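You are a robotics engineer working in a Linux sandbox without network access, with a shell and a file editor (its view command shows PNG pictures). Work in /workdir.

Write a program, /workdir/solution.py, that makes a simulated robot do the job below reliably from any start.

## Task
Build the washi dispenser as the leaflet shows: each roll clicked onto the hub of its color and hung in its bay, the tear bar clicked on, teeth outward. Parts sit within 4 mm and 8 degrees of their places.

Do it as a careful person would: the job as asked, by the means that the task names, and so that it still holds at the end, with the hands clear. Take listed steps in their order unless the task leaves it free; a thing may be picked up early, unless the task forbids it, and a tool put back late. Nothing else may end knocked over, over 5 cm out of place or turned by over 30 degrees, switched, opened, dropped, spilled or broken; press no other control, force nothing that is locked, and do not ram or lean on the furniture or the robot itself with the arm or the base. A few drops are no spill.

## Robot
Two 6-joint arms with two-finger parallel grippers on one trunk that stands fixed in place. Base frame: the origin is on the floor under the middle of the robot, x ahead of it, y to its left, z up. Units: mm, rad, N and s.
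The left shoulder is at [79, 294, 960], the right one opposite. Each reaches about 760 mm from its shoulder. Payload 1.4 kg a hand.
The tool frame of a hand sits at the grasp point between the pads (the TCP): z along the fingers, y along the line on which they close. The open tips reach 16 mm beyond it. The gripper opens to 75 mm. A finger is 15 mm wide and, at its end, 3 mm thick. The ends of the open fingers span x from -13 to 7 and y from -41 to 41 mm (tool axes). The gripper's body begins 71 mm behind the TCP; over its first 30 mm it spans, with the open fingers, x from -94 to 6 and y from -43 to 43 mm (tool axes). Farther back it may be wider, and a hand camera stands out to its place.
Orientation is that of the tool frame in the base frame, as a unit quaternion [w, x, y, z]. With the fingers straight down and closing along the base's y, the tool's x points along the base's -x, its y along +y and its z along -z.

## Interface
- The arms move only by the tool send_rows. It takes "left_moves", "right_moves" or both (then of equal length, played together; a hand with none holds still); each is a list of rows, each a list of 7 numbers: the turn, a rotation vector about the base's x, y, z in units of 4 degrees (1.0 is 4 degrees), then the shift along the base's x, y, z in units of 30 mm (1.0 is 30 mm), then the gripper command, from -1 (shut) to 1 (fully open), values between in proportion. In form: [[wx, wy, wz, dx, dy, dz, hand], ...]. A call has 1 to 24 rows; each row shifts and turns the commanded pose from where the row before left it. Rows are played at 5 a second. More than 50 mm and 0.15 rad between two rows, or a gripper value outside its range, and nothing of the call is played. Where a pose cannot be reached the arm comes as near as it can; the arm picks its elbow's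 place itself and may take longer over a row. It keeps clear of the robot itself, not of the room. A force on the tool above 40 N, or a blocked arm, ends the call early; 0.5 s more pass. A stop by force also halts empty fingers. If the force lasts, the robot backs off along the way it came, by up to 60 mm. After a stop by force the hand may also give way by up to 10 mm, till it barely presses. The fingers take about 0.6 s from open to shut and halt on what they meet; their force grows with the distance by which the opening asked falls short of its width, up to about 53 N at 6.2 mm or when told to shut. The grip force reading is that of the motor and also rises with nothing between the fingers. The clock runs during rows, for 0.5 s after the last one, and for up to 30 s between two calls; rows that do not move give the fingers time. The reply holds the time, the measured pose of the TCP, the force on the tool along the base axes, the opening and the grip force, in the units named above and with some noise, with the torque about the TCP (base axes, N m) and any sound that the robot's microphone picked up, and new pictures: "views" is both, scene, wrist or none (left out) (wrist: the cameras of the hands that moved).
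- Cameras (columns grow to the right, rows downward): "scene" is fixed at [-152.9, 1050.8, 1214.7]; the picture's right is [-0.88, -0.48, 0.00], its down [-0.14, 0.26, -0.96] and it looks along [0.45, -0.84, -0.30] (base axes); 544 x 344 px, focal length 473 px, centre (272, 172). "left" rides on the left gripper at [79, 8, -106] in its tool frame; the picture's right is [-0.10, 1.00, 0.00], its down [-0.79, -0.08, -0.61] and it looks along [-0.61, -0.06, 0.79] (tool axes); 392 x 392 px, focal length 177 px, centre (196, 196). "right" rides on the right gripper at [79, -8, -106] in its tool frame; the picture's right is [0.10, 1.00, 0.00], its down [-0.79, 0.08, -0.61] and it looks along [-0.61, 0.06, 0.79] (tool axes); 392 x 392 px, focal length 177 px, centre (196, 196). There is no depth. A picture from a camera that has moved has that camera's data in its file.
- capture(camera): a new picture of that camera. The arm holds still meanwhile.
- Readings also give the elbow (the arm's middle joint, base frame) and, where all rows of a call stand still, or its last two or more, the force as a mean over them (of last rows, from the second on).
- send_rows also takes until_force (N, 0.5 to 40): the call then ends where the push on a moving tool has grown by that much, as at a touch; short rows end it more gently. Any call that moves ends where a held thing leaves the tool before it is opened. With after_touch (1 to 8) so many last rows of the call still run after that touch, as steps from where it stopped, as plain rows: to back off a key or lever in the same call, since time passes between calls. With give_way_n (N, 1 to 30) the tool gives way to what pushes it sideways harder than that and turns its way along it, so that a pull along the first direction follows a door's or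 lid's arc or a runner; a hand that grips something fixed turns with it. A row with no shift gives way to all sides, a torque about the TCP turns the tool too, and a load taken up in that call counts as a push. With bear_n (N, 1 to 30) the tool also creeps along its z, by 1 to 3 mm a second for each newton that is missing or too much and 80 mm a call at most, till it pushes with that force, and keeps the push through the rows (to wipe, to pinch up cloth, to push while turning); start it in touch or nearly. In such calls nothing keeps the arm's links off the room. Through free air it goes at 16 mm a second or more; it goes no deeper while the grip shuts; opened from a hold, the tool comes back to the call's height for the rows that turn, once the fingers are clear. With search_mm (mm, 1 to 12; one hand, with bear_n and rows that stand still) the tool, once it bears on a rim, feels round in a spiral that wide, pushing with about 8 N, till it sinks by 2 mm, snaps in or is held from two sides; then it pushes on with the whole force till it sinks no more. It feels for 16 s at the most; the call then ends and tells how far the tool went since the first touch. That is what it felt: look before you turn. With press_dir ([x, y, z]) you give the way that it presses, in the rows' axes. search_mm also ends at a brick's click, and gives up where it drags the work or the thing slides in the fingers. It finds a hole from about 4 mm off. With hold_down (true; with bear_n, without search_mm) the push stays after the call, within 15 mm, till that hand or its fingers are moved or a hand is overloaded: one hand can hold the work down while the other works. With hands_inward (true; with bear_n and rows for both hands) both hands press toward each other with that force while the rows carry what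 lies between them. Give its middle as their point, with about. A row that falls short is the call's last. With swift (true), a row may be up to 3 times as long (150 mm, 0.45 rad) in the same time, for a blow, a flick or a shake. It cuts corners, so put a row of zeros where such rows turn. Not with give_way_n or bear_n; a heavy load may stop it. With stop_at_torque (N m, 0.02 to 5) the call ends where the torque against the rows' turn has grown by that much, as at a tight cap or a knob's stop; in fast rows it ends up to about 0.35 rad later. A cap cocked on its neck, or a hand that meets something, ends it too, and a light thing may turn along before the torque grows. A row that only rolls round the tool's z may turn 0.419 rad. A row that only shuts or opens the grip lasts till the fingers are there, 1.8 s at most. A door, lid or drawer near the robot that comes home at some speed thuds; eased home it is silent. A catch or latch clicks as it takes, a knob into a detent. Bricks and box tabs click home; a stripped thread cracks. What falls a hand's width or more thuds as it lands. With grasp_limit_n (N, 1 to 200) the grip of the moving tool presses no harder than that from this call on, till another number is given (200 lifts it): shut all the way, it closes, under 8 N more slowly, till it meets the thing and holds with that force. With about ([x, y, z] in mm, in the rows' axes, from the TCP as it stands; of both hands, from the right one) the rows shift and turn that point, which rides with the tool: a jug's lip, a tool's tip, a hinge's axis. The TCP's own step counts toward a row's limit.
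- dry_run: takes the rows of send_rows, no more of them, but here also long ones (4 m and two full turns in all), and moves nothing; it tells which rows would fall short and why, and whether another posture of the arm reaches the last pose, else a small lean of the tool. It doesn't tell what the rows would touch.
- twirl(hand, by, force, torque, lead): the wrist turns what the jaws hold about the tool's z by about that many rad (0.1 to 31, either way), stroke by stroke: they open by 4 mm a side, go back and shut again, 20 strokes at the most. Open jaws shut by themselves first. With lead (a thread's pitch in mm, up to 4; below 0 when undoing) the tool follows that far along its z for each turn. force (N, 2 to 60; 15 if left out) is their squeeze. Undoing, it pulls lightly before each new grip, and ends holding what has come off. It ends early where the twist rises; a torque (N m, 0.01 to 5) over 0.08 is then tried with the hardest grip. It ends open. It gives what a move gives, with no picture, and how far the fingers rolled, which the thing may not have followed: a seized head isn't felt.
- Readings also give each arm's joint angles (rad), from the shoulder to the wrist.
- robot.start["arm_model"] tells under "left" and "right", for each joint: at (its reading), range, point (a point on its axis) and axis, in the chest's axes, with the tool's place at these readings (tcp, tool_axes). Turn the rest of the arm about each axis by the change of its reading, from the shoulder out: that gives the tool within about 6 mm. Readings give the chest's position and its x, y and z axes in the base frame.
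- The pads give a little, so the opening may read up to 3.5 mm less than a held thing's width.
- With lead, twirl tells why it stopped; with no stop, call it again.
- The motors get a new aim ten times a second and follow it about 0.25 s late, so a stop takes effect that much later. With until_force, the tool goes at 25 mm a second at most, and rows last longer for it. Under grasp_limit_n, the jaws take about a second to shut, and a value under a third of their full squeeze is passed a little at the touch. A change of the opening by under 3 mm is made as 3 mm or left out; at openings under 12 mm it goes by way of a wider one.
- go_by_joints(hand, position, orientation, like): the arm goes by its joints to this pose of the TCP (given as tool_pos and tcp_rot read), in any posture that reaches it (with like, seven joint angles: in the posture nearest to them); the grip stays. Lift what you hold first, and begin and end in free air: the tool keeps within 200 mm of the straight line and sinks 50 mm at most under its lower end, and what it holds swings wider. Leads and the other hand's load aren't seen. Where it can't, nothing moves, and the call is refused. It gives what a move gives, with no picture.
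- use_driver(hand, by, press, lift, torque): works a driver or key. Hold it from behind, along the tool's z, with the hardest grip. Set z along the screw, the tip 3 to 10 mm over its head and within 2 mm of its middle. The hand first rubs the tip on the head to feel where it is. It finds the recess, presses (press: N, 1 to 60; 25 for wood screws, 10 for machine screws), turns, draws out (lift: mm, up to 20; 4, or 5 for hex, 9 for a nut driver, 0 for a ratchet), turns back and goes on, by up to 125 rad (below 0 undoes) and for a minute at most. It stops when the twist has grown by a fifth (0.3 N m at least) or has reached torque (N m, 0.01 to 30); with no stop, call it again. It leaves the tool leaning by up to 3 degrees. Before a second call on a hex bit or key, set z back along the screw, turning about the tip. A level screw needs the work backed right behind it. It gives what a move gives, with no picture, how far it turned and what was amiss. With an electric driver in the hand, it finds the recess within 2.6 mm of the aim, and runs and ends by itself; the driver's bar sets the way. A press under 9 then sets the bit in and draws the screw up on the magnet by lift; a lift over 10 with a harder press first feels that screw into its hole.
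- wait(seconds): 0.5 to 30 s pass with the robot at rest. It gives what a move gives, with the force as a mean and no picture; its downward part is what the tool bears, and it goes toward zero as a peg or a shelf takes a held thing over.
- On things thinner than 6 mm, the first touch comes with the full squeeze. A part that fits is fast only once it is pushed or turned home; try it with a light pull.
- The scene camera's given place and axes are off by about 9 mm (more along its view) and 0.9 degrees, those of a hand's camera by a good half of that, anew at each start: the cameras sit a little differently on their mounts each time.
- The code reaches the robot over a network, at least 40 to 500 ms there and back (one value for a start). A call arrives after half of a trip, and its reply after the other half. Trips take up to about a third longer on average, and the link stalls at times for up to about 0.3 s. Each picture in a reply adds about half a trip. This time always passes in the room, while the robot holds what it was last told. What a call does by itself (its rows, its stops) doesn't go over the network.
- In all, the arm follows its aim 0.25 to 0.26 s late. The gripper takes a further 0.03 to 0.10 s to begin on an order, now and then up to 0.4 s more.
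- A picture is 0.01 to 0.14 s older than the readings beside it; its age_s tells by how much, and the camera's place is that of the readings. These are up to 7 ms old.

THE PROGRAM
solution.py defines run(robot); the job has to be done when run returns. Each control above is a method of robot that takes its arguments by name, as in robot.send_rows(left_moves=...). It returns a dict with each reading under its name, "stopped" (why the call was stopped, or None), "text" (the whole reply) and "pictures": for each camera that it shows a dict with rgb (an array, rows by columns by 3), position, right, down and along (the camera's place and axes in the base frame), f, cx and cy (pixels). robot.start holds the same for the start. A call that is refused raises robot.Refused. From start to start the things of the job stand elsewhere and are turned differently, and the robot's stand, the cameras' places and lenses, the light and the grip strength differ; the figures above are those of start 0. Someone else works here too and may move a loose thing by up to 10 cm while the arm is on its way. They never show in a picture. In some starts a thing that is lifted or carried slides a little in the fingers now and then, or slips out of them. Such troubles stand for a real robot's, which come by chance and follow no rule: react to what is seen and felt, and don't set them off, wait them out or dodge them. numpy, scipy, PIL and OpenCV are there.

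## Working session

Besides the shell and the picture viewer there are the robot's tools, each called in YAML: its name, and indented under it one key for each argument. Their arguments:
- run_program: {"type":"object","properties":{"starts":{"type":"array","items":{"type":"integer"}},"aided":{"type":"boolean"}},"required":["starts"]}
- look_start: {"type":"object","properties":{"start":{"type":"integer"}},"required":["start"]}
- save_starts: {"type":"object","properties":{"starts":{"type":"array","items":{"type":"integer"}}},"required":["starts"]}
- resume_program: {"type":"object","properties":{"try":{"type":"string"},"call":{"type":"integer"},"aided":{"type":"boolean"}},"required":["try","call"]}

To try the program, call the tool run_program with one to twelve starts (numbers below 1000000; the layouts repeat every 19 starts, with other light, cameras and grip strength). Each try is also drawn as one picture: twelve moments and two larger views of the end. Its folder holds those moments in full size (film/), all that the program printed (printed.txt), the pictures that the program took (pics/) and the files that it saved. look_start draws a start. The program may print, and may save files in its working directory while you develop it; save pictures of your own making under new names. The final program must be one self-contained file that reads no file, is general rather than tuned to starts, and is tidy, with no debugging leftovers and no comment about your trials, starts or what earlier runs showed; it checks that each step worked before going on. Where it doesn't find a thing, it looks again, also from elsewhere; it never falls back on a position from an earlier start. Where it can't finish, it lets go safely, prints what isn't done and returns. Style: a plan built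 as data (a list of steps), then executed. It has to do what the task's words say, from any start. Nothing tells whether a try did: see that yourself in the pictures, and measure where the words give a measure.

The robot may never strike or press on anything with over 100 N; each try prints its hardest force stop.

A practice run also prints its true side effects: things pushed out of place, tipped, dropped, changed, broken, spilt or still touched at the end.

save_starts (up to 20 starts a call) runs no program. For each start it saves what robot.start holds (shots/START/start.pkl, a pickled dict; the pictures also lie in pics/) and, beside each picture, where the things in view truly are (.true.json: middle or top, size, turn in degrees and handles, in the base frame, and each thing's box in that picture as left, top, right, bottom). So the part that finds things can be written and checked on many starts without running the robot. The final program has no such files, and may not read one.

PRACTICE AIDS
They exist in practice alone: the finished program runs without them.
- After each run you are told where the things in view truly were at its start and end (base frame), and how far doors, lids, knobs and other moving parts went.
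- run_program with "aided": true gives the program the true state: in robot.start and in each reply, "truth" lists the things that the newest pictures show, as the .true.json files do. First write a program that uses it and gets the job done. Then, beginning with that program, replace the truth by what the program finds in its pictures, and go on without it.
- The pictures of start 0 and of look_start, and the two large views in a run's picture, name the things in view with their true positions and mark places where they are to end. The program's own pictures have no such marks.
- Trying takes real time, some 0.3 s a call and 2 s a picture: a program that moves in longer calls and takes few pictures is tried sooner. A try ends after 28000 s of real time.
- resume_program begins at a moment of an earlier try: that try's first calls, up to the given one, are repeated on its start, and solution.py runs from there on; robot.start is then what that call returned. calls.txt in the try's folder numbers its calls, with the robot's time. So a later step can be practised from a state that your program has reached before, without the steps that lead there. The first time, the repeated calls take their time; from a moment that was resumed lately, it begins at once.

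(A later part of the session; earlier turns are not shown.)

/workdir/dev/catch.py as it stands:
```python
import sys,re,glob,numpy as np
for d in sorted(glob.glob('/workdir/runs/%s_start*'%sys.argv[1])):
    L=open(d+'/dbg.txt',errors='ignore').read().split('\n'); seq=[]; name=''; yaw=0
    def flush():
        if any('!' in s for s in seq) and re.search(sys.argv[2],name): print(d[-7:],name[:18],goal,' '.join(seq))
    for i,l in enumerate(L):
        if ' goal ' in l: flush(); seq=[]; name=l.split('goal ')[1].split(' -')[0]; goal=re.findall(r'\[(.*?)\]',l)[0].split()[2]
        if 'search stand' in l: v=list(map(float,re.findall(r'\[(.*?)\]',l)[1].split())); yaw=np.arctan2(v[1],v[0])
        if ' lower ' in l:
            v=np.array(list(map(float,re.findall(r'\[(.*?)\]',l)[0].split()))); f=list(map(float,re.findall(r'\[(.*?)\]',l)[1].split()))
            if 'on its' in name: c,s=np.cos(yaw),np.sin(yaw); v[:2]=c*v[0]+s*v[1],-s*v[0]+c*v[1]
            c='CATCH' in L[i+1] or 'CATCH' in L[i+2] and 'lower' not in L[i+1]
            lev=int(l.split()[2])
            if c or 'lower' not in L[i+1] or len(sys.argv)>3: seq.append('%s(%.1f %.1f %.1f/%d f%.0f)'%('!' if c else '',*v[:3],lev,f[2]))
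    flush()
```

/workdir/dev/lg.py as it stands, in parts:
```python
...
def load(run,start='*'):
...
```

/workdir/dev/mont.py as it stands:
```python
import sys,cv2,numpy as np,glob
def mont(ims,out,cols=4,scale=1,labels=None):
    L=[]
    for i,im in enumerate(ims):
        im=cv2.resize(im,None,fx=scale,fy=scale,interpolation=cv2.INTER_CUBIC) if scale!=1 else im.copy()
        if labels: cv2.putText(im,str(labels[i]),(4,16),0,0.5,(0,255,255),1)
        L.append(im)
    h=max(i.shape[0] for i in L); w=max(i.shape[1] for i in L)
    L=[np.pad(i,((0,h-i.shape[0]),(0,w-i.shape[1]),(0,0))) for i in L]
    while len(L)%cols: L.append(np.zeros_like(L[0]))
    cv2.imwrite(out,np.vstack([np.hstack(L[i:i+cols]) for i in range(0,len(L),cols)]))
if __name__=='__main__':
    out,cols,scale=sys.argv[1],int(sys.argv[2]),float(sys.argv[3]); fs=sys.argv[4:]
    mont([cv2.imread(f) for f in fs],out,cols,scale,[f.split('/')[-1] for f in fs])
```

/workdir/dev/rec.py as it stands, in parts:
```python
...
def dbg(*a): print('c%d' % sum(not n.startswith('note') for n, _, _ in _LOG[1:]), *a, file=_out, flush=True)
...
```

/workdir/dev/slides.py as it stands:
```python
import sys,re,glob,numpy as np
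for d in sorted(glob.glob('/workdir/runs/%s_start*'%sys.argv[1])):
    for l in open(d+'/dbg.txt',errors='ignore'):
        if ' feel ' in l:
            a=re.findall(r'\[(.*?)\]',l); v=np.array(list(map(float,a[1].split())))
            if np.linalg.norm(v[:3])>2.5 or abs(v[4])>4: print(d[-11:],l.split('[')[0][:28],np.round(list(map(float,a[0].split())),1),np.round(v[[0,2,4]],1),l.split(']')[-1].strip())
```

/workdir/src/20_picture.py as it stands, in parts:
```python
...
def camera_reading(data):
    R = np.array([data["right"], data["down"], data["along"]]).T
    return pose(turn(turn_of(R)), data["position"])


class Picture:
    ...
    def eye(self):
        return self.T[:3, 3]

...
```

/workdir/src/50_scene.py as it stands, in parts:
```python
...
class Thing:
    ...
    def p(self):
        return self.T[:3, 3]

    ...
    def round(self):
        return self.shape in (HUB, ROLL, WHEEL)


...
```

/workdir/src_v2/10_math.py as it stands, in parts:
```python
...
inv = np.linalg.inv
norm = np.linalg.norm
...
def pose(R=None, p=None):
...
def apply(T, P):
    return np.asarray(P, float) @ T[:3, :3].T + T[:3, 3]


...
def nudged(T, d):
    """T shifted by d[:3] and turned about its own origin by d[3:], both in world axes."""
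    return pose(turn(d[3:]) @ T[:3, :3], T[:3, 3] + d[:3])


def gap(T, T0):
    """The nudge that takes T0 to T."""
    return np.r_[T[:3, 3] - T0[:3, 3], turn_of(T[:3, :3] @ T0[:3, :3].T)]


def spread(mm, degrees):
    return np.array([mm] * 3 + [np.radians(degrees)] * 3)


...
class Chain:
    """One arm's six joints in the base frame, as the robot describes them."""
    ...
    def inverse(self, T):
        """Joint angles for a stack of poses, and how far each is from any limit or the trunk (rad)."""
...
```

run_program:
  starts: [28,25,29,27,20,21,38,22,24,30]

```text
start 28: the program ran to its end; ended at 1255 s after 808 calls; force stops 0; side effects: none; picture: runs/019_start28/film.png
truly, at the start (base frame, mm): dispenser stand middle [435.0, -33.0, 774.0], turned 115.0 degrees; pink hub middle [334.0, 187.0, 762.0], turned -135.0 degrees; yellow hub middle [505.0, 337.0, 762.0], turned 149.0 degrees; green hub middle [393.0, 323.0, 762.0], turned 147.0 degrees; purple hub middle [309.0, 71.0, 762.0], turned -25.0 degrees; pink washi roll middle [444.0, -303.0, 755.0], turned -112.0 degrees; yellow washi roll middle [293.0, -181.0, 755.0], turned -147.0 degrees; green washi roll middle [285.0, -248.0, 755.0], turned -94.0 degrees; purple washi roll middle [317.0, -96.0, 755.0], turned -154.0 degrees; tear bar middle [553.0, -142.0, 752.0], turned -89.0 degrees; blue work mat middle [407.0, 3.0, 744.0], turned -89.0 degrees; hub holder middle [445.0, 209.0, 752.0], turned -89.0 degrees
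truly, at the end (base frame, mm): dispenser stand middle [435.0, -33.0, 774.0], turned 116.0 degrees; pink hub middle [446.0, -80.0, 788.0], turned 26.0 degrees; green hub middle [419.0, -23.0, 788.0], turned 25.0 degrees; purple hub middle [406.0, 4.0, 788.0], turned -155.0 degrees; pink washi roll middle [446.0, -79.0, 788.0], turned -154.0 degrees; yellow washi roll middle [433.0, -51.0, 788.0], turned -155.0 degrees; green washi roll middle [419.0, -23.0, 788.0], turned 25.0 degrees; purple washi roll middle [406.0, 4.0, 788.0], turned -155.0 degrees; tear bar middle [475.0, -15.0, 785.0], turned 116.0 degrees; mounting board middle [400.0, -680.0, 901.0], turned -90.0 degrees; hub holder middle [444.0, 208.0, 752.0], turned -89.0 degrees; cats drawer middle [424.0, -763.0, 770.0], slid to 0.0 (shut 0.0, open 302.0)
truly, parts that move: cats drawer slides from 0 (shut) to 302 (open) mm: 0 at the start, 0 to 0 on the way, 0 at the end
The dispenser is built.

start 25: the program ran to its end; ended at 1313 s after 806 calls; force stops 0; side effects: none; picture: runs/019_start25/film.png
truly, at the start (base frame, mm): dispenser stand middle [425.0, -120.0, 774.0], turned -81.0 degrees; pink hub middle [477.0, 162.0, 762.0], turned 114.0 degrees; yellow hub middle [408.0, 159.0, 762.0], turned 4.0 degrees; green hub middle [331.0, 88.0, 762.0], turned 178.0 degrees; purple hub middle [374.0, 26.0, 763.0], turned -153.0 degrees; pink washi roll middle [322.0, -248.0, 755.0], turned 151.0 degrees; yellow washi roll middle [361.0, -454.0, 755.0], turned 12.0 degrees; green washi roll middle [298.0, -459.0, 755.0], turned 180.0 degrees; purple washi roll middle [408.0, -286.0, 755.0], turned 41.0 degrees; tear bar middle [522.0, -361.0, 752.0], turned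 88.0 degrees; blue work mat middle [413.0, -159.0, 744.0], turned -90.0 degrees; hub holder middle [454.0, 46.0, 752.0], turned -90.0 degrees
truly, at the end (base frame, mm): dispenser stand middle [425.0, -120.0, 774.0], turned -81.0 degrees; pink hub middle [428.0, -73.0, 788.0], turned 9.0 degrees; yellow hub middle [433.0, -104.0, 788.0], turned -171.0 degrees; green hub middle [437.0, -134.0, 788.0], turned 9.0 degrees; purple hub middle [443.0, -165.0, 788.0], turned 11.0 degrees; pink washi roll middle [428.0, -73.0, 788.0], turned 9.0 degrees; yellow washi roll middle [433.0, -104.0, 788.0], turned -171.0 degrees; green washi roll middle [437.0, -134.0, 788.0], turned -171.0 degrees; purple washi roll middle [443.0, -165.0, 788.0], turned 11.0 degrees; tear bar middle [382.0, -127.0, 785.0], turned -81.0 degrees; blue work mat middle [413.0, -159.0, 744.0], turned -90.0 degrees; mounting board middle [400.0, -830.0, 901.0], turned -90.0 degrees
truly, parts that move: cats drawer slides from 0 (shut) to 302 (open) mm: 0 at the start, 0 to 0 on the way, 0 at the end
The dispenser is built.

start 29: the program ran to its end; ended at 1289 s after 731 calls; force stops 0; side effects: none; picture: runs/019_start29/film.png
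truly, at the start (base frame, mm): dispenser stand middle [526.0, 32.0, 774.0], turned -155.0 degrees; pink hub middle [388.0, 366.0, 762.0], turned 45.0 degrees; yellow hub middle [354.0, 213.0, 762.0], turned 42.0 degrees; green hub middle [529.0, 377.0, 762.0], turned 140.0 degrees; purple hub middle [339.0, 90.0, 762.0], turned 136.0 degrees; pink washi roll middle [490.0, -211.0, 755.0], turned -89.0 degrees; yellow washi roll middle [334.0, -164.0, 755.0], turned 57.0 degrees; green washi roll middle [428.0, -278.0, 755.0], turned 140.0 degrees; purple washi roll middle [326.0, 6.0, 755.0], turned 152.0 degrees; tear bar middle [602.0, -144.0, 752.0], turned 90.0 degrees; hub holder middle [491.0, 254.0, 752.0], turned -89.0 degrees; blue work mat middle [455.0, 49.0, 744.0], turned -89.0 degrees
truly, at the end (base frame, mm): dispenser stand middle [481.0, 2.0, 774.0], turned 159.0 degrees; pink hub middle [521.0, -24.0, 788.0], turned 70.0 degrees; yellow hub middle [492.0, -12.0, 788.0], turned -111.0 degrees; green hub middle [463.0, -2.0, 788.0], turned 69.0 degrees; purple hub middle [434.0, 9.0, 788.0], turned -111.0 degrees; pink washi roll middle [521.0, -24.0, 788.0], turned -110.0 degrees; yellow washi roll middle [492.0, -12.0, 788.0], turned 70.0 degrees; green washi roll middle [463.0, -2.0, 788.0], turned 69.0 degrees; purple washi roll middle [434.0, 9.0, 788.0], turned 69.0 degrees; tear bar middle [497.0, 43.0, 785.0], turned 159.0 degrees; mounting board middle [450.0, -630.0, 901.0], turned -90.0 degrees; hub holder middle [491.0, 254.0, 752.0], turned -89.0 degrees; cats drawer middle [474.0, -713.0, 770.0], slid to 0.0 (shut 0.0, open 302.0); glue tin middle [650.0, -630.0, 909.0], turned 180.0 degrees; blue work mat middle [455.0, 49.0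, 744.0], turned -89.0 degrees
truly, parts that move: cats drawer slides from 0 (shut) to 302 (open) mm: 0 at the start, 0 to 0 on the way, 0 at the end
Trouble: the pink roll is not where it was
The dispenser is built.

start 27: the program ran to its end; ended at 1156 s after 801 calls; force stops 0; side effects: none; picture: runs/019_start27/film.png
truly, at the start (base frame, mm): dispenser stand middle [519.0, -79.0, 774.0], turned 76.0 degrees; pink hub middle [419.0, 132.0, 763.0], turned -2.0 degrees; yellow hub middle [378.0, 204.0, 762.0], turned -134.0 degrees; green hub middle [450.0, 268.0, 762.0], turned -171.0 degrees; purple hub middle [340.0, 80.0, 762.0], turned 31.0 degrees; pink washi roll middle [364.0, -243.0, 755.0], turned -14.0 degrees; yellow washi roll middle [383.0, -81.0, 755.0], turned 65.0 degrees; green washi roll middle [350.0, -362.0, 755.0], turned 71.0 degrees; purple washi roll middle [490.0, -254.0, 755.0], turned -88.0 degrees; tear bar middle [589.0, -256.0, 752.0], turned -83.0 degrees; blue work mat middle [461.0, -53.0, 744.0], turned -89.0 degrees; hub holder middle [496.0, 152.0, 752.0], turned -89.0 degrees
truly, at the end (base frame, mm): dispenser stand middle [519.0, -80.0, 774.0], turned 76.0 degrees; pink hub middle [498.0, -122.0, 788.0], turned 166.0 degrees; yellow hub middle [506.0, -92.0, 788.0], turned 165.0 degrees; green hub middle [514.0, -63.0, 788.0], turned 166.0 degrees; purple hub middle [521.0, -32.0, 788.0], turned 165.0 degrees; pink washi roll middle [498.0, -122.0, 788.0], turned -14.0 degrees; yellow washi roll middle [506.0, -92.0, 788.0], turned -15.0 degrees; green washi roll middle [514.0, -63.0, 788.0], turned -14.0 degrees; purple washi roll middle [521.0, -32.0, 788.0], turned -15.0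 degrees; tear bar middle [562.0, -91.0, 785.0], turned 75.0 degrees; mounting board middle [450.0, -730.0, 901.0], turned -90.0 degrees; hub holder middle [496.0, 153.0, 752.0], turned -89.0 degrees; blue work mat middle [461.0, -53.0, 744.0], turned -89.0 degrees
The dispenser is built.

start 20: the program ran to its end; ended at 1317 s after 881 calls; force stops 0; side effects: none; picture: runs/019_start20/film.png
truly, at the start (base frame, mm): dispenser stand middle [536.0, -79.0, 774.0], turned 63.0 degrees; pink hub middle [556.0, 227.0, 764.0], turned -78.0 degrees; yellow hub middle [421.0, 125.0, 762.0], turned -8.0 degrees; green hub middle [574.0, 58.0, 762.0], turned 109.0 degrees; purple hub middle [476.0, 229.0, 763.0], turned -83.0 degrees; pink washi roll middle [390.0, -353.0, 755.0], turned 54.0 degrees; yellow washi roll middle [406.0, -143.0, 755.0], turned 144.0 degrees; green washi roll middle [502.0, -358.0, 755.0], turned -51.0 degrees; purple washi roll middle [489.0, -257.0, 755.0], turned -165.0 degrees; tear bar middle [656.0, -50.0, 752.0], turned -84.0 degrees; hub holder middle [542.0, 152.0, 752.0], turned -88.0 degrees; blue work mat middle [509.0, -54.0, 744.0], turned -88.0 degrees
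truly, at the end (base frame, mm): dispenser stand middle [400.0, 7.0, 774.0], turned 93.0 degrees; pink hub middle [392.0, -40.0, 788.0], turned -177.0 degrees; yellow hub middle [390.0, -9.0, 788.0], turned -177.0 degrees; purple hub middle [388.0, 53.0, 788.0], turned -178.0 degrees; pink washi roll middle [392.0, -40.0, 788.0], turned 3.0 degrees; yellow washi roll middle [390.0, -9.0, 788.0], turned -177.0 degrees; purple washi roll middle [388.0, 53.0, 788.0], turned -178.0 degrees; tear bar middle [443.0, 9.0, 785.0], turned 92.0 degrees; hub holder middle [543.0, 152.0, 752.0], turned -88.0 degrees; mounting board middle [500.0, -780.0, 901.0], turned -90.0 degrees
The dispenser is built.

start 21: the program ran to its end; ended at 1150 s after 791 calls; force stops 0; side effects: none; picture: runs/019_start21/film.png
truly, at the start (base frame, mm): dispenser stand middle [588.0, 2.0, 774.0], turned 56.0 degrees; pink hub middle [579.0, 290.0, 762.0], turned -50.0 degrees; yellow hub middle [455.0, 128.0, 762.0], turned -65.0 degrees; green hub middle [467.0, 264.0, 762.0], turned -81.0 degrees; purple hub middle [514.0, 137.0, 766.0], turned -91.0 degrees; pink washi roll middle [445.0, -107.0, 755.0], turned -72.0 degrees; yellow washi roll middle [507.0, -138.0, 755.0], turned 87.0 degrees; green washi roll middle [405.0, -242.0, 755.0], turned 40.0 degrees; purple washi roll middle [400.0, -12.0, 755.0], turned 168.0 degrees; tear bar middle [662.0, -195.0, 752.0], turned -95.0 degrees; mounting board middle [500.0, -680.0, 901.0], turned -90.0 degrees; cats drawer middle [524.0, -763.0, 770.0], slid to 0.0 (shut 0.0, open 302.0)
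truly, at the end (base frame, mm): dispenser stand middle [497.0, -11.0, 774.0], turned 116.0 degrees; pink hub middle [507.0, -56.0, 788.0], turned -154.0 degrees; yellow hub middle [495.0, -30.0, 788.0], turned -154.0 degrees; green hub middle [481.0, -1.0, 788.0], turned -154.0 degrees; purple hub middle [468.0, 26.0, 788.0], turned 25.0 degrees; pink washi roll middle [507.0, -56.0, 788.0], turned -154.0 degrees; yellow washi roll middle [495.0, -30.0, 788.0], turned -154.0 degrees; green washi roll middle [481.0, -1.0, 788.0], turned 26.0 degrees; purple washi roll middle [467.0, 26.0, 788.0], turned -155.0 degrees; tear bar middle [536.0, 8.0, 785.0], turned 116.0 degrees; mounting board middle [500.0, -680.0, 901.0], turned -90.0 degrees; hub holder middle [555.0, 176.0, 752.0], turned -91.0 degrees; cats drawer middle [524.0, -763.0, 770.0], slid to 0.0 (shut 0.0, open 302.0)
truly, parts that move: cats drawer slides from 0 (shut) to 302 (open) mm: 0 at the start, 0 to 0 on the way, 0 at the end
Trouble: the right hand was stopped on its way: stopped in row 8 (right hand): the held thing left the tool; the commanded pose is now the measured one
The dispenser is built.

start 38: the program ran to its end; ended at 1323 s after 792 calls; force stops 0; side effects: none; picture: runs/019_start38/film.png
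truly, at the start (base frame, mm): dispenser stand middle [550.0, 53.0, 774.0], turned 91.0 degrees; pink hub middle [378.0, 125.0, 762.0], turned -67.0 degrees; yellow hub middle [455.0, 381.0, 762.0], turned 1.0 degrees; green hub middle [444.0, 125.0, 762.0], turned -92.0 degrees; purple hub middle [376.0, -2.0, 762.0], turned -79.0 degrees; pink washi roll middle [530.0, -245.0, 755.0], turned 21.0 degrees; yellow washi roll middle [433.0, -251.0, 755.0], turned -164.0 degrees; green washi roll middle [347.0, -120.0, 755.0], turned 67.0 degrees; purple washi roll middle [509.0, -69.0, 755.0], turned 105.0 degrees; tear bar middle [593.0, -150.0, 752.0], turned -84.0 degrees; mounting board middle [450.0, -630.0, 901.0], turned -90.0 degrees; blue work mat middle [470.0, 55.0, 744.0], turned -90.0 degrees; hub holder middle [510.0, 260.0, 752.0], turned -90.0 degrees; cats drawer middle [474.0, -713.0, 770.0], slid to 0.0 (shut 0.0, open 302.0)
truly, at the end (base frame, mm): dispenser stand middle [459.0, -158.0, 774.0], turned -15.0 degrees; pink hub middle [417.0, -137.0, 788.0], turned 75.0 degrees; yellow hub middle [447.0, -144.0, 788.0], turned 75.0 degrees; green hub middle [477.0, -153.0, 788.0], turned -105.0 degrees; purple hub middle [507.0, -161.0, 788.0], turned 75.0 degrees; pink washi roll middle [417.0, -137.0, 788.0], turned -105.0 degrees; yellow washi roll middle [447.0, -144.0, 788.0], turned -105.0 degrees; green washi roll middle [477.0, -153.0, 788.0], turned 75.0 degrees; purple washi roll middle [507.0, -161.0, 788.0], turned 75.0 degrees; tear bar middle [448.0, -201.0, 785.0], turned -15.0 degrees; mounting board middle [450.0, -630.0, 901.0], turned -90.0 degrees; hub holder middle [511.0, 260.0, 752.0], turned -90.0 degrees; cats drawer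 middle [474.0, -713.0, 770.0], slid to 0.0 (shut 0.0, open 302.0); glue tin middle [650.0, -630.0, 909.0], turned 180.0 degrees; blue work mat middle [470.0, 55.0, 744.0], turned -90.0 degrees
truly, parts that move: cats drawer slides from 0 (shut) to 302 (open) mm: 0 at the start, 0 to 0 on the way, 0 at the end
The dispenser is built.

start 22: the program ran to its end; ended at 1523 s after 1271 calls; force stops 0; side effects: none; picture: runs/019_start22/film.png
truly, at the start (base frame, mm): dispenser stand middle [441.0, -48.0, 774.0], turned -90.0 degrees; pink hub middle [355.0, 159.0, 762.0], turned -83.0 degrees; yellow hub middle [325.0, -80.0, 762.0], turned -123.0 degrees; green hub middle [409.0, 62.0, 762.0], turned 5.0 degrees; purple hub middle [397.0, 237.0, 763.0], turned 31.0 degrees; pink washi roll middle [420.0, -372.0, 755.0], turned 111.0 degrees; yellow washi roll middle [307.0, -201.0, 755.0], turned -47.0 degrees; green washi roll middle [318.0, -268.0, 755.0], turned 0.0 degrees; purple washi roll middle [492.0, -223.0, 755.0], turned -11.0 degrees; tear bar middle [558.0, -58.0, 752.0], turned 84.0 degrees; blue work mat middle [411.0, -48.0, 744.0], turned -90.0 degrees; hub holder middle [453.0, 157.0, 752.0], turned -90.0 degrees; washi dispenser leaflet middle [712.0, -180.0, 873.0], turned -93.0 degrees
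truly, at the end (base frame, mm): dispenser stand middle [442.0, -48.0, 774.0], turned -91.0 degrees; pink hub middle [452.0, -2.0, 788.0], turned -1.0 degrees; yellow hub middle [452.0, -33.0, 788.0], turned 0.0 degrees; green hub middle [452.0, -63.0, 788.0], turned 179.0 degrees; purple hub middle [452.0, -94.0, 788.0], turned -180.0 degrees; pink washi roll middle [452.0, -2.0, 788.0], turned -1.0 degrees; yellow washi roll middle [452.0, -33.0, 788.0], turned 180.0 degrees; green washi roll middle [452.0, -64.0, 788.0], turned 179.0 degrees; purple washi roll middle [452.0, -94.0, 788.0], turned -180.0 degrees; tear bar middle [398.0, -47.0, 785.0], turned -91.0 degrees; hub holder middle [454.0, 158.0, 752.0], turned -91.0 degrees; mounting board middle [400.0, -780.0, 901.0], turned -90.0 degrees; blue work mat middle [412.0, -47.0, 744.0], turned -90.0 degrees
The dispenser is built.

start 24: the program ran to its end; ended at 1393 s after 856 calls; force stops 0; side effects: none; picture: runs/019_start24/film.png
truly, at the start (base frame, mm): dispenser stand middle [430.0, -15.0, 774.0], turned -87.0 degrees; pink hub middle [446.0, 143.0, 763.0], turned -10.0 degrees; yellow hub middle [372.0, 177.0, 763.0], turned 22.0 degrees; green hub middle [361.0, 337.0, 762.0], turned 164.0 degrees; purple hub middle [349.0, 238.0, 762.0], turned 119.0 degrees; pink washi roll middle [336.0, -21.0, 755.0], turned -93.0 degrees; yellow washi roll middle [341.0, -208.0, 755.0], turned -110.0 degrees; green washi roll middle [306.0, -114.0, 755.0], turned -55.0 degrees; purple washi roll middle [435.0, -263.0, 755.0], turned 114.0 degrees; tear bar middle [520.0, -94.0, 752.0], turned 86.0 degrees; blue work mat middle [412.0, 17.0, 744.0], turned -91.0 degrees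; hub holder middle [454.0, 221.0, 752.0], turned -91.0 degrees
truly, at the end (base frame, mm): dispenser stand middle [431.0, -15.0, 774.0], turned -87.0 degrees; pink hub middle [439.0, 32.0, 788.0], turned 2.0 degrees; yellow hub middle [440.0, 1.0, 788.0], turned 3.0 degrees; green hub middle [442.0, -30.0, 788.0], turned 3.0 degrees; purple hub middle [442.0, -62.0, 788.0], turned -177.0 degrees; pink washi roll middle [439.0, 32.0, 788.0], turned -178.0 degrees; yellow washi roll middle [440.0, 1.0, 788.0], turned 3.0 degrees; green washi roll middle [442.0, -30.0, 788.0], turned 3.0 degrees; purple washi roll middle [442.0, -62.0, 788.0], turned -177.0 degrees; tear bar middle [387.0, -17.0, 785.0], turned -87.0 degrees; mounting board middle [400.0, -680.0, 901.0], turned -90.0 degrees; hub holder middle [454.0, 221.0, 752.0], turned -91.0 degrees; glue tin middle [600.0, -680.0, 909.0], turned 180.0 degrees; cats drawer middle [424.0, -763.0, 770.0], slid to 0.0 (shut 0.0, open 302.0)
truly, parts that move: cats drawer slides from 0 (shut) to 302 (open) mm: 0 at the start, 0 to 0 on the way, 0 at the end
The dispenser is built.

start 30: the program ran to its end; ended at 1179 s after 786 calls; force stops 0; side effects: none; picture: runs/019_start30/film.png
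truly, at the start (base frame, mm): dispenser stand middle [423.0, 72.0, 774.0], turned -167.0 degrees; pink hub middle [465.0, 362.0, 762.0], turned 98.0 degrees; yellow hub middle [346.0, 178.0, 762.0], turned 66.0 degrees; green hub middle [383.0, 354.0, 762.0], turned 90.0 degrees; purple hub middle [553.0, 163.0, 762.0], turned 129.0 degrees; pink washi roll middle [553.0, -205.0, 755.0], turned -62.0 degrees; yellow washi roll middle [329.0, -93.0, 755.0], turned -21.0 degrees; green washi roll middle [341.0, -261.0, 755.0], turned 173.0 degrees; purple washi roll middle [424.0, -182.0, 755.0], turned -64.0 degrees; tear bar middle [589.0, -86.0, 752.0], turned 99.0 degrees; hub holder middle [499.0, 250.0, 752.0], turned -91.0 degrees; blue work mat middle [454.0, 46.0, 744.0], turned -91.0 degrees
truly, at the end (base frame, mm): dispenser stand middle [409.0, 56.0, 774.0], turned 178.0 degrees; pink hub middle [455.0, 44.0, 788.0], turned -92.0 degrees; yellow hub middle [424.0, 45.0, 788.0], turned 88.0 degrees; green hub middle [392.0, 46.0, 788.0], turned -93.0 degrees; purple hub middle [362.0, 47.0, 788.0], turned 88.0 degrees; pink washi roll middle [455.0, 44.0, 788.0], turned -92.0 degrees; yellow washi roll middle [424.0, 45.0, 788.0], turned -92.0 degrees; green washi roll middle [392.0, 46.0, 788.0], turned 87.0 degrees; purple washi roll middle [362.0, 47.0, 788.0], turned 88.0 degrees; tear bar middle [410.0, 99.0, 785.0], turned 178.0 degrees; mounting board middle [450.0, -630.0, 901.0], turned -90.0 degrees; hub holder middle [499.0, 249.0, 752.0], turned -91.0 degrees; cats drawer middle [474.0, -713.0, 770.0], slid to 0.0 (shut 0.0, open 302.0); blue work mat middle [454.0, 46.0, 744.0], turned -91.0 degrees
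truly, parts that move: cats drawer slides from 0 (shut) to 302 (open) mm: 0 at the start, 0 to 0 on the way, 0 at the end
The dispenser is built.
```

```bash
cd /workdir; ls runs | tail -11 | tr '\n' ' '; echo; python3 dev/catch.py 019 . | cut -c1-220; python3 dev/slides.py 019 | head -30; for s in 28 25 29 27 20 21 38 22 24 30; do echo -n "$s: miss $(grep -ac ' miss ' runs/019_start$s/dbg.txt) noloc $(grep -ac ' miss False' runs/019_start$s/dbg.txt) steps $(grep -ac STEP runs/019_start$s/dbg.txt); "; done
```

```text
018_start9 019_start20 019_start21 019_start22 019_start24 019_start25 019_start27 019_start28 019_start29 019_start30 019_start38 
019_start20 c449 feel green hub  [-7.2 -0.1 14.9] [-6.9  2.3 -7.7] 0.65 27.4
019_start21 c45 feel stand  [ 6.5  0.  63. ] [3.9 1.  3.9] 0.85 9.7
019_start22 c332 feel yellow hub  [ 1.2 -0.  11.3] [  2.3   0.  -10.3] 0.82 27.0
019_start24 c515 feel green roll  [-1.6 -0.  12.1] [ 0.  -0.   4.1] 0.9 42.6
019_start25 c204 feel yellow roll  [ 0.7  0.  15.2] [ 0.6  2.5 -3.6] 0.91 41.4
019_start29 c293 feel yellow roll  [-3.6  0.  12.2] [-3.5  0.2  0.1] 0.92 42.6
019_start30 c683 feel purple roll on its [-2.4  0.2 23.9] [-1.5 -2.4  0. ] 0.83 17.9
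019_start38 c395 feel yellow roll on its [-3.1 -0.2 24.8] [-2.6 -0.8 -0. ] 0.82 17.9
28: miss 58 noloc 0 steps 15; 25: miss 44 noloc 0 steps 15; 29: miss 27 noloc 0 steps 16; 27: miss 41 noloc 0 steps 15; 20: miss 41 noloc 0 steps 16; 21: miss 37 noloc 0 steps 16; 38: miss 36 noloc 0 steps 15; 22: miss 135 noloc 0 steps 15; 24: miss 63 noloc 0 steps 15; 30: miss 37 noloc 0 steps 15; 
```

```bash
cd /workdir; grep -a -n "left the tool" -B4 -A40 runs/019_start21/dbg.txt | grep -av "travel" | cut -c1-150 | head -24; grep -a STEP runs/019_start22/dbg.txt | tr '\n' ';' | sed 's/STEP //g'
```

```text
495-c676 closed 16.6 17.2 59.6 [1.17 0.18 0.77]
496-c678 feel tear bar [ 41.44  -1.58 -16.44] [-1.12  0.02  0.31  0.28 -0.34 -0.02] 0.84 16.6
497-c678 rest tear bar 0.46 [ -60. -100.    0.]
499:c679 EXTRA {'stopped': 'stopped in row 8 (right hand): the held thing left the tool; the commanded pose is now the measured one', 'stopped in row 
500:c679 TROUBLE the right hand was stopped on its way: stopped in row 8 (right hand): the held thing left the tool; the commanded pose is now the mea
501-c683 STEP find the parts 997.5
504-c687 search tear bar [ 106.53 -141.07    0.06] [-0.71 -0.71  0.  ] 0.83
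505-c687 STEP click the tear bar on 997.5
506-c687 choose tear bar -1.62 ('right', 1.4, 17.2, 34.2, array([-0.34,  0.  , -0.94]), array([29.7 , -1.6 , 18.39]))
507-c687 choose tear bar -1.62 ('right', 1.4, 17.2, 34.2, array([-0.34,  0.  , -0.94]), array([29.7 , -1.6 , 18.39]))
508-c687 stand room 0.43185634508175025 []
511-c691 search tear bar [ 106.52 -141.07    0.07] [-0.71 -0.71  0.  ] 0.81
512-c691 ready tear bar [('left', [3.5, 2.8, 4.0, 2.2, 3.5, 4.3]), ('right', [])]
513-c691 choose tear bar -4.78 ('right', 5.6, 17.2, 34.2, array([-0.5 ,  0.  , -0.87]), array([ 6.37, -1.6 , 18.16]))
515-c693 confirm tear bar [ 106.39 -140.87    0.07] moved [-0.13  0.2   0.   -0.   -0.    0.  ] 0.88
516-c701 at grip [-0.26 -0.37 -0.8   0.17 -0.01 -0.24] [-9.  -0.9  1. ]
517-c702 closed 16.6 17.2 59.8 [2.8  0.28 1.09]
518-c704 feel tear bar [ 2.81 -1.7  18.52] [-0.53 -0.1  -0.13  0.04  0.06 -0.24] 0.87 16.6
519-c704 rest tear bar 0.52 [ -60. -100.    0.]
521-c707 feel tear bar [ 2.76 -1.72 18.57] [-0.06 -0.02  0.05  0.2  -0.09  0.2 ] 0.9 16.6
522-c710 land 7 [-0.28  0.74  7.05  0.22 -0.29  0.28] [-0.2 -1.2  0.8]
523-c711 land 3 [ 0.34  0.33  3.14  0.24 -0.33  0.13] [-0.7  0.1  1.3]
524-c712 land -1 [ 0.15  0.41  0.03  0.13 -0.23  0.25] [1.8 1.4 4.8]
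527-c719 search tear bar [-59.78 -99.62   0.02] [-0.5   0.86 -0.  ] 0.87
c0 find the parts 0.0;c29 stand the pink hub in the holder 76.5;c204 click the pink roll onto its hub 235.8;c263 hang the pink roll in its bay 242.0;c312 stand the yellow hub in the holder 381.2;c527 click the yellow roll onto its hub 592.1;c569 hang the yellow roll in its bay 598.4;c617 stand the green hub in the holder 722.4;c796 click the green roll onto its hub 899.8;c837 hang the green roll in its bay 906.1;c880 stand the purple hub in the holder 1029.9;c1046 click the purple roll onto its hub 1196.4;c1128 hang the purple roll in its bay 1310.3;c1169 click the tear bar on 1344.4;c1265 check the dispenser 1344.4;
```

```bash
cd /workdir; cat > dev/catch.py <<'EOF'
import sys,re,glob,numpy as np
from collections import Counter
for d in sorted(glob.glob('/workdir/runs/%s_start*'%sys.argv[1])):
    L=open(d+'/dbg.txt',errors='ignore').read().split('\n'); out=[]; name=None
    for l in L:
        if ' goal ' in l:
            w=l.split(); out.append([w[2][0]+('W' if 'on its' in l else w[3][0]),0,0])
        if ' miss ' in l: out[-1][1]+=1
        if 'CATCH' in l: out[-1][2]+=1
    print(d[-7:],' '.join('%s:%d%s'%(n,m,'!%d'%c if c else '') for n,m,c in out))
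EOF
python3 dev/catch.py 019; sed -n '/STEP stand the pink/,/STEP click the pink/p' runs/019_start22/dbg.txt | grep -a "miss\|lower\|CATCH" | sed 's/True//' | cut -c1-75 | head -36
```

```text
start20 ph:4 pr:7!1 pW:2 yh:6 yr:2 yW:1 gh:3 gr:2 gW:2 ph:4 pr:1 pW:1 tb:6
start21 ph:3 pr:4 pW:2 yh:3 yr:4 yW:1 gh:4 gr:4 gW:1 pr:1 pW:4 tb:6
start22 ph:26!4 pr:4 pW:2 yh:33!4 yr:1 yW:2 gh:27!3 gr:1 gW:1 ph:27!3 pr:4 pW:1 tb:6
start24 ph:6 pr:3 pW:4 yh:10!1 yr:2 yW:1 gh:13!1 gr:4!1 gW:1 ph:13!1 pr:1 pW:1 tb:4
start25 ph:1 pr:1 pW:1 yh:2 yr:0 yr:1 yW:1 gh:6 gr:0 gr:4!1 gW:1 ph:16!2 pr:5 pW:4!1 tb:1
start27 ph:2 pr:3 pW:1 yh:4 yr:6 yW:1 gh:3 gr:5 gW:4 ph:6 pr:3 pW:1 tb:2
start28 ph:12!1 pr:1 pW:4 yh:5 yr:6 yW:1 gh:4 gr:2 gW:2 ph:13!1 pr:2 pW:1 tb:5
start29 ph:1 pr:1 pW:6 yh:3 yr:1 yW:1 gh:5 gr:2 gW:1 ph:1 pr:1 pW:1 tb:3
start30 ph:2 pr:1 pW:1 yh:10!2 yr:1 yW:3 gh:6 gr:1 gW:6 ph:2 pr:2 pW:1 tb:1
start38 ph:1 pr:6 pW:5 yh:3 yr:1 yW:1 gh:5 gr:1 gW:2 ph:6 pr:1 pW:3 tb:1
c53 miss  [ 0.61 -2.51  8.34 -1.17  0.89 -0.33]
c59 miss  [ 1.4  -0.41  9.97  0.88 -0.12  0.14]
c65 miss  [ 0.04 -1.41  8.28 -0.56  0.44 -0.13]
c71 miss  [ 1.07 -0.62  8.77 -0.02 -0.18  0.07]
c77 miss  [ 0.98 -2.17 10.79  0.04 -0.12 -0.32]
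c83 miss  [-0.11 -1.01  8.68 -0.78  0.46 -0.3 ]
c84 lower 5 [-0.44 -0.78  5.03 -0.13 -0.03  0.08] [-0.2  1.   1.4]
c85 lower 1 [-0.24 -0.08  3.75 -0.07 -0.13  0.19] [ 1.8 -0.3  8.3]
c86 lower -2 [-0.34 -0.18  3.15 -0.07 -0.13  0.19] [ 1.9  0.  13.6]
c87 miss  [ 1.12 -1.43  5.19  0.21 -0.26  0.15]
c88 CATCH pink hub 3.2 next [0. 0. 0.]
c94 miss  [ 0.27 -1.85  8.04 -0.36  0.31 -0.22]
c100 miss  [ 0.54 -0.02  8.24  0.69 -0.32  0.09]
c101 lower 5 [ 0.91  1.71  5.55 -0.   -0.19  0.25] [-0.5 -0.5  0.9]
c102 lower 1 [ 0.61  1.41  3.94 -0.   -0.19  0.25] [-0.5 -0.1  6.2]
c103 lower -2 [ 0.53  1.09  3.22  0.04 -0.03  0.23] [-1.  -0.6 11.3]
c104 miss  [ 2.24  0.03  5.45 -0.55  0.08  0.12]
c105 CATCH pink hub 3.2 next [0. 0. 0.]
c108 miss  [ 1.36 -0.14  8.12 -0.25  0.54  0.11]
c114 miss  [ 1.52 -1.3   9.76  0.57 -0.3  -0.27]
c120 miss  [ 0.77 -1.58  8.92 -0.52  0.9  -0.26]
c126 miss  [ 1.74 -0.45  9.37  0.5  -0.23 -0.21]
c132 miss  [-0.14 -0.98  9.62 -0.5   0.74 -0.38]
c138 miss  [ 2.02 -1.32  9.97  0.1  -0.32  0.13]
c139 lower 5 [ 1.01 -0.34  6.61  0.17 -0.53  0.2 ] [0.5 0.  1.4]
c140 lower 1 [ 1.12 -0.13  4.09  0.12 -0.43  0.19] [-1.4  0.2  5.7]
c141 miss  [ 2.44 -1.53  5.18 -0.03 -0.3   0.09]
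c142 CATCH pink hub 4.1 next [0. 0. 0.]
c148 miss  [ 0.77 -1.31  9.5  -0.53  0.22 -0.23]
c154 miss  [ 1.2  -0.2   8.64  0.39  0.27  0.21]
c160 miss  [ 0.8  -1.22  8.53 -0.69  0.28 -0.23]
c166 miss  [ 1.2   0.58  8.89  0.82 -0.16 -0.03]
c172 miss  [-0.34 -2.48  8.38 -1.2   0.76 -0.37]
c178 miss  [ 1.72 -0.05 10.44  0.93 -0.24  0.06]
c179 lower 5 [0.59 0.41 4.93 0.39 0.35 0.17] [-0.2 -0.1  0.7]
c180 lower 1 [0.71 0.91 4.03 0.49 0.41 0.16] [-1.1 -0.1  7.5]
```

```bash
cd /workdir; cat > dev/backlash.py <<'EOF'
exec(open('/workdir/dev/lg.py').read())
J=Chain.JOINTS
def series(run,s,side):
    log,P=load(run,s); ch=Chain(log[0][2],side); rows=[]; Q=[]; c=0
    fin=[p for p in P if p['side']==side][-1]
    for n,kw,r in log:
        if n=='send_rows' and side+'_moves' in kw:
            Q.append(np.array(r[side+'_joint angles'])[J])
        if n=='send_rows' or n=='capture': c+=1
        if n=='note:pic' and kw['side']==side and kw['located']:
            tool=fin['to_base']@kw['T']@inv(kw['mount']@nudged(np.eye(4),fin['model'][12:18]))
            q=ch.inverse(np.array([kw['reading'],tool]))[0]
            rows.append((c,len(Q),q[0],q[1]-q[0]))
    return np.array(Q),rows,ch,fin
if __name__=='__main__':
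    Q,rows,ch,fin=series(19,22,'left')
    sel=[r for r in rows if 50<r[0]<140]; m=np.mean([r[3] for r in sel],0)
    np.set_printoptions(precision=0,linewidth=200)
    for c,k,q,d in sel:
        print(c,'off',1000*(d-m),'last moves',*[1000*(Q[k-1-i]-Q[k-2-i]) for i in (1,0)], 'sum5',1000*(Q[k-1]-Q[k-6]))
EOF
python3 dev/backlash.py
```

```text
53 off [ 1.  1. -2.  1.  0. -0.] last moves [  0.   7. -11.  10.   0.   0.] [0. 0. 2. 0. 0. 0.] sum5 [ -3.  31.  -5. -23. -19. -11.]
59 off [-2.  0. -0.  0.  0. -0.] last moves [ 2.  0. -3.  2.  0.  1.] [  0.   4. -11.  12.   0.  -1.] sum5 [ 9. -3. -2.  2. 24. 13.]
65 off [-0.  1. -0.  0. -0. -1.] last moves [ 2. -2.  4. -2.  0.  0.] [  0.  -2.   7. -10.   2.   0.] sum5 [ -7.  -2.  11. -10. -19.  -9.]
71 off [-2.  0.  1. -1. -0. -0.] last moves [  2.  -3.  12. -13.   7.   3.] [0. 0. 0. 0. 0. 0.] sum5 [ 3. -3.  5. -6. 12.  5.]
77 off [-0. -0.  1. -0. -0.  0.] last moves [-6. -5.  7. -9. -5. -2.] [ 4.  0. -7.  7.  0. -3.] sum5 [ 2. -2. -7.  9. -5. -5.]
83 off [-0.  0.  1. -0. -1. -1.] last moves [ 0.  0.  0. -1.  0.  0.] [  2.  -8.  19. -14.   2.   0.] sum5 [-5.  2.  7. -3. -5. -4.]
87 off [-1. -3. -1.  1. -0.  0.] last moves [-2.  2.  3. -5.  0.  0.] [ 0.  0.  0. -2.  0.  0.] sum5 [  7.   4.  19. -33.  14.  13.]
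94 off [ 1.  0.  1. -1.  0.  0.] last moves [ 0.  0.  0. -1.  0.  0.] [0. 0. 0. 0. 0. 0.] sum5 [-4. -2. -7.  9. -7. -8.]
100 off [ 1.  1. -0.  0. -0.  1.] last moves [-2.  2.  0. -2.  0.  5.] [  0.  -7.  14. -12.   0.  -2.] sum5 [-2. -5.  7. -4.  7.  3.]
104 off [ 1. -4.  0.  1.  1.  0.] last moves [ 0.  3.  2. -3.  0.  0.] [ 0.  2.  0. -2.  2.  0.] sum5 [-10.   7.  14. -26. -14.  -4.]
108 off [-1. -1.  1. -2.  1.  1.] last moves [6. 0. 0. 2. 7. 2.] [  0.   3. -14.  14.   0.   2.] sum5 [  7.   1. -10.  16.   7.   4.]
114 off [-1. -0. -0.  1. -0.  0.] last moves [ 0.  2. -8.  9.  0. -7.] [0. 0. 0. 0. 0. 0.] sum5 [ 5. -5.  2.  0.  7. -2.]
120 off [ 2. -0.  1. -1. -1. -1.] last moves [  0.   5. -10.  14.   0.   0.] [-4.  2. -2.  0.  0.  0.] sum5 [ -9.   7.  -9.  10. -14.  -4.]
126 off [-1.  2. -2.  1.  0.  0.] last moves [ -1.   7. -14.  10.   0.  -9.] [ 1. -2.  2.  0.  0.  0.] sum5 [  5.  -9.  12. -14.  13.   2.]
132 off [ 1.  1. -0.  0.  0. -0.] last moves [ 0.  0.  0.  0.  0. -2.] [ 2.  3. -5.  9.  2. -3.] sum5 [ -3.   0.  -3.  11. -11.  -3.]
138 off [ 1.  0.  1. -0.  0.  1.] last moves [ 2. -1. -5.  4.  0.  0.] [-2.  0. -4.  2.  0.  0.] sum5 [  3.  -1.   3. -12.   9.  10.]
```

```bash
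cd /workdir; cat > dev/cmds.py <<'EOF'
exec(open('/workdir/dev/lg.py').read())
def cmds(run,s,side):
    log,P=load(run,s); st=log[0][2]; ch=Chain(st,side)
    def rd(r):
        w,x,y,z=r[side+'_tcp_rot']; return pose(Rotation.from_quat([x,y,z,w]).as_matrix(),r[side+'_tool_pos'])
    C=rd(st); out=[]; c=0
    for n,kw,r in log[1:]:
        if n.startswith('note'): continue
        c+=1
        if n=='send_rows' and side+'_moves' in kw:
            for row in kw[side+'_moves']: C=nudged(C,np.r_[np.array(row[3:6])*30,np.radians(4)*np.array(row[:3])])
            if r['stopped']: C=rd(r)
            out.append((c,len(kw[side+'_moves']),C,rd(r),r))
        elif n=='capture' and kw['camera']==side:
            nom=inv(rd(st))@camera_reading(st['pictures'][side]); out.append((c,0,C,camera_reading(r['pictures'][side])@inv(nom),r))
    return out,ch
if __name__=='__main__':
    out,ch=cmds(int(sys.argv[1]),sys.argv[2],sys.argv[3]); sel=[o for o in out if int(sys.argv[4])<=o[0]<=int(sys.argv[5])]
    qc=ch.inverse(np.array([o[2] for o in sel]))[0]; qr=ch.inverse(np.array([o[3] for o in sel]))[0]; m=qr[3:].mean(0)
    for o,a,b in zip(sel,qc,qr): print(o[0],o[1],'cmd',' '.join('%5.1f'%v for v in 1000*(a-m)),' rd',' '.join('%5.1f'%v for v in 1000*(b-m)),' xyz',(o[3][:3,3]-np.mean([x[3][:3,3] for x in sel[3:]],0)).round(1))
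EOF
python3 dev/cmds.py 19 22 left 50 77
```

```text
50 1 cmd  -6.6   9.6  -8.3   1.1 -14.7 -12.3  rd  -4.6  -2.4   3.9  -5.9 -11.8  -5.8  xyz [ 0.5 -0.5 -0. ]
51 1 cmd  -6.9  10.6 -10.1   5.4 -15.4 -13.1  rd  -5.5   5.8  -7.4   4.2 -14.5  -7.6  xyz [ 0.8 -0.8 -0.7]
52 1 cmd  -6.6   5.8  -3.8   2.6 -14.3 -12.6  rd  -5.1   4.9  -4.8   4.1 -13.4  -7.4  xyz [ 0.1 -0.4 -0.9]
53 0 cmd  -6.6   5.8  -3.8   2.6 -14.3 -12.6  rd  -4.5   9.6 -13.8  10.1 -15.9  -8.5  xyz [ 0.8 -1.5 -0.8]
54 1 cmd   0.6   6.0  -2.4  -0.6   7.9  -1.1  rd  -0.5   5.1  -4.7   4.5   2.0  -3.5  xyz [ 0.2  0.5 -0.9]
55 1 cmd   2.4   1.7   3.0  -6.0  12.8   4.7  rd   2.2  -1.3   7.3  -9.1  11.9   6.5  xyz [ 0.1  1.3 -1. ]
56 1 cmd   2.4   2.3  -0.3  -1.5  11.1   3.2  rd   1.1  -3.4   9.5  -9.6   9.1   5.5  xyz [-0.2  1.4 -0.7]
57 1 cmd   3.2   4.2  -5.2   3.3  11.3   2.6  rd   4.3  -2.2   4.7  -7.5  10.8   6.2  xyz [ 0.3  0.  -0.1]
58 1 cmd   1.7   5.4  -6.6   6.5  10.4   1.4  rd   3.3   1.0  -3.2   4.7  10.6   5.2  xyz [-0.   0.6  0.4]
59 0 cmd   1.7   5.4  -6.6   6.5  10.4   1.4  rd   3.2   6.7 -15.5  13.4   7.9   5.0  xyz [ 1.1 -0.5  0.8]
60 1 cmd  -3.1   5.4  -8.0   9.5  -5.6  -6.7  rd  -0.1  -0.0  -2.2   5.3   0.9  -2.9  xyz [-0.2  0.3  0.5]
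61 1 cmd  -4.9   5.1  -5.5   5.8 -10.8  -7.4  rd  -2.3   1.0  -0.9   2.7  -9.1  -2.6  xyz [-0.6 -0.4 -0.2]
62 1 cmd  -5.1   3.9  -3.9   4.1  -9.1  -8.1  rd  -5.0   3.7  -7.2   6.6  -9.1  -2.5  xyz [0.7 0.1 0.1]
63 1 cmd  -3.4   0.8   2.0  -0.3  -7.3  -8.7  rd  -3.2   0.8  -0.5   4.3  -7.9  -3.7  xyz [-0.8  0.3 -0.2]
64 1 cmd  -3.0  -0.2   3.3  -3.2  -6.4  -8.7  rd  -3.8  -2.3   8.2  -7.3  -9.5  -3.6  xyz [-0.7  0.2 -0.9]
65 0 cmd  -3.0  -0.2   3.3  -3.2  -6.4  -8.7  rd  -2.8   4.4  -5.4   3.3 -11.1  -4.0  xyz [ 0.2 -1.  -0.6]
66 1 cmd  -0.7  -0.6   3.6  -4.8   1.3  -4.2  rd   1.0  -0.6   0.6  -0.7  -1.3   0.4  xyz [-0.2 -0.6  0.1]
67 1 cmd  -1.7  -1.0   4.4  -5.4   2.9  -3.7  rd  -2.1  -0.4  -1.1   1.4  -1.4  -1.8  xyz [0.5 0.4 0.4]
68 1 cmd  -0.5  -1.5   6.4  -7.5   4.5  -1.7  rd  -2.2  -0.1  -1.6   1.7  -1.4  -2.0  xyz [0.6 0.4 0.4]
69 1 cmd   0.8  -2.2   8.8  -9.8   6.1   0.3  rd   0.3  -6.2  12.0 -12.6   4.3   0.4  xyz [-0.   0.7 -0.2]
70 1 cmd   0.4   1.5   1.6  -2.3   3.9   0.6  rd   0.8  -6.2  13.0 -13.7   4.3   0.9  xyz [-0.2  0.6 -0.4]
71 0 cmd   0.4   1.5   1.6  -2.3   3.9   0.6  rd   1.2   0.9  -1.9  -2.1   1.4   0.9  xyz [ 0.8 -0.7  0. ]
72 1 cmd   1.3   1.4   0.6   0.0   3.1  -1.3  rd   1.3   0.6  -4.6   5.2   2.4   3.2  xyz [ 0.2 -0.2  0.8]
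73 1 cmd   0.9   0.3   4.1  -2.9   1.7  -4.2  rd   4.2  -1.0   2.5  -0.1   5.2   3.5  xyz [-1.1 -0.3 -0.1]
74 1 cmd  -1.7   0.4   2.6  -2.0  -1.7  -7.5  rd   3.7  -0.3   2.2   0.7   3.5   2.8  xyz [-1.3 -0.3 -0.3]
75 1 cmd  -3.9  -0.1   1.4  -1.8  -3.9 -10.2  rd  -2.4  -5.4   9.0  -7.3  -3.5   0.0  xyz [-0.4  0.6  0.1]
76 1 cmd  -1.7   2.9  -4.6   3.9  -1.3 -10.8  rd   1.0  -4.7   2.3  -1.0  -0.8  -1.1  xyz [-0.  -0.6  1.3]
77 0 cmd  -1.7   2.9  -4.6   3.9  -1.3 -10.8  rd   1.2   0.4  -8.7   7.0  -3.5  -4.3  xyz [ 1.  -1.8  1.7]
```

```bash
cd /workdir; cat > tmp/t8.py <<'EOF'
exec(open('/workdir/dev/cmds.py').read().split("if __name__")[0])
for s in (22,24,29):
  for side in ('left','right'):
    out,ch=cmds(19,s,side); D=[];W=[]
    for a,b in zip(out,out[1:]):
        if b[1]==0: d=gap(inv(a[3])@b[3],np.eye(4)); D.append(d/spread(1,1)); W.append(gap(b[3],a[3])/spread(1,1)); last=b[4]
    D=np.array(D);W=np.array(W); print(s,side,len(D),'tool med',np.median(D,0),'mad',1.48*np.median(abs(D-np.median(D,0)),0),'| base mad',1.48*np.median(abs(W-np.median(W,0)),0)[:3])
print([k for k in last]); print({k:v for k,v in last['pictures']['right'].items() if k!='rgb'}); print(out[5][4]['right_tcp_rot'],out[5][4]['right_tool_pos'])
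EOF
python3 tmp/t8.py
```

```text
22 left 172 tool med [-0.55  1.08 -0.26  0.11 -0.13  0.04] mad [0.21 0.43 0.2  0.07 0.06 0.05] | base mad [0.27 0.53 0.18]
22 right 72 tool med [-0.54 -0.21  0.32 -0.03 -0.04  0.02] mad [0.52 0.24 0.19 0.07 0.08 0.06] | base mad [0.36 0.68 0.19]
24 left 109 tool med [-0.15  0.5  -0.14 -0.01  0.05  0.08] mad [0.3  0.7  0.24 0.07 0.06 0.04] | base mad [0.54 0.25 0.22]
24 right 58 tool med [-0.06 -0.06  0.18 -0.03  0.05 -0.06] mad [0.29 0.27 0.25 0.07 0.04 0.05] | base mad [0.26 0.26 0.26]
29 left 86 tool med [ 0.21 -0.14 -0.09 -0.01  0.    0.07] mad [0.64 0.31 0.19 0.06 0.06 0.06] | base mad [0.43 0.36 0.2 ]
29 right 65 tool med [ 0.08  0.37 -0.14 -0.02 -0.08  0.04] mad [0.3  0.25 0.19 0.07 0.06 0.04] | base mad [0.43 0.26 0.21]
['stopped', 'text', 'taken', 'pictures']
{'position': array([330. , -83. , 967.5]), 'right': array([-0.14,  0.99,  0.02]), 'down': array([0.74, 0.09, 0.66]), 'along': array([ 0.66,  0.11, -0.75]), 'f': 177.4, 'cx': 196.0, 'cy': 196.0, 'age_s': 0.023}
[-0.038, -0.548, 0.834, -0.051] [389.6, -50.9, 870.4]
```

```bash
cd /workdir; grep -n "look(" src/*.py | grep -v "look()" ; grep -n "nominal_mount\|camera_reading" src/*.py dev/mock.py; cat > tmp/t9.py <<'EOF'
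exec(open('/workdir/dev/cmds.py').read().split("if __name__")[0])
for s in (22,24,29):
  log,P=load(19,s); st=log[0][2]
  for side in ('left','right'):
    out,ch=cmds(19,s,side); D=[]; w,x,y,z=st[side+'_tcp_rot']; T0=pose(Rotation.from_quat([x,y,z,w]).as_matrix(),st[side+'_tool_pos']); m0=apply(inv(T0),st['pictures'][side]['position'])
    last=None
    for o in out:
        if o[1]: last=o[3]
        elif last is not None: D.append(apply(inv(last),o[4]['pictures'][side]['position'])-m0)
    D=np.array(D); print(s,side,m0,'med',np.median(D,0),'mad',1.48*np.median(abs(D-np.median(D,0)),0),'p95,max',np.percentile(norm(D,axis=1),[95,100]))
EOF
python3 tmp/t9.py
```

```text
src/40_arm.py:107:    def look(self, data=None):
src/20_picture.py:20:def camera_reading(data):
src/20_picture.py:207:        pic = Picture(data, camera_reading(data))
src/40_arm.py:27:        self.mount = self.nominal_mount = inv(self.command) @ camera_reading(first)
src/40_arm.py:28:        self.mount = find_mount([Picture(first, None, self)], self.nominal_mount)[0]
src/40_arm.py:111:        self.reading = reading = camera_reading(data) @ inv(self.nominal_mount)
22 left [  79.2     6.78 -106.62] med [-0.29  1.46 -0.06] mad [0.26 0.46 0.2 ] p95,max [1.93 2.12]
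22 right [  79.9   -7.  -106.9] med [-0.45 -0.31  0.38] mad [0.4  0.27 0.19] p95,max [1.47 1.63]
24 left [  79.3     7.08 -106.42] med [-0.24  0.57 -0.2 ] mad [0.36 0.61 0.19] p95,max [1.32 1.68]
24 right [  79.53   -7.21 -106.57] med [-0.15 -0.23  0.14] mad [0.34 0.33 0.18] p95,max [1.24 1.44]
29 left [  79.21    8.4  -106.7 ] med [ 0.28 -0.08 -0.09] mad [0.53 0.3  0.22] p95,max [1.24 1.64]
29 right [  79.48   -8.51 -106.61] med [ 0.26  0.42 -0.04] mad [0.27 0.33 0.17] p95,max [1.1 1.5]
```

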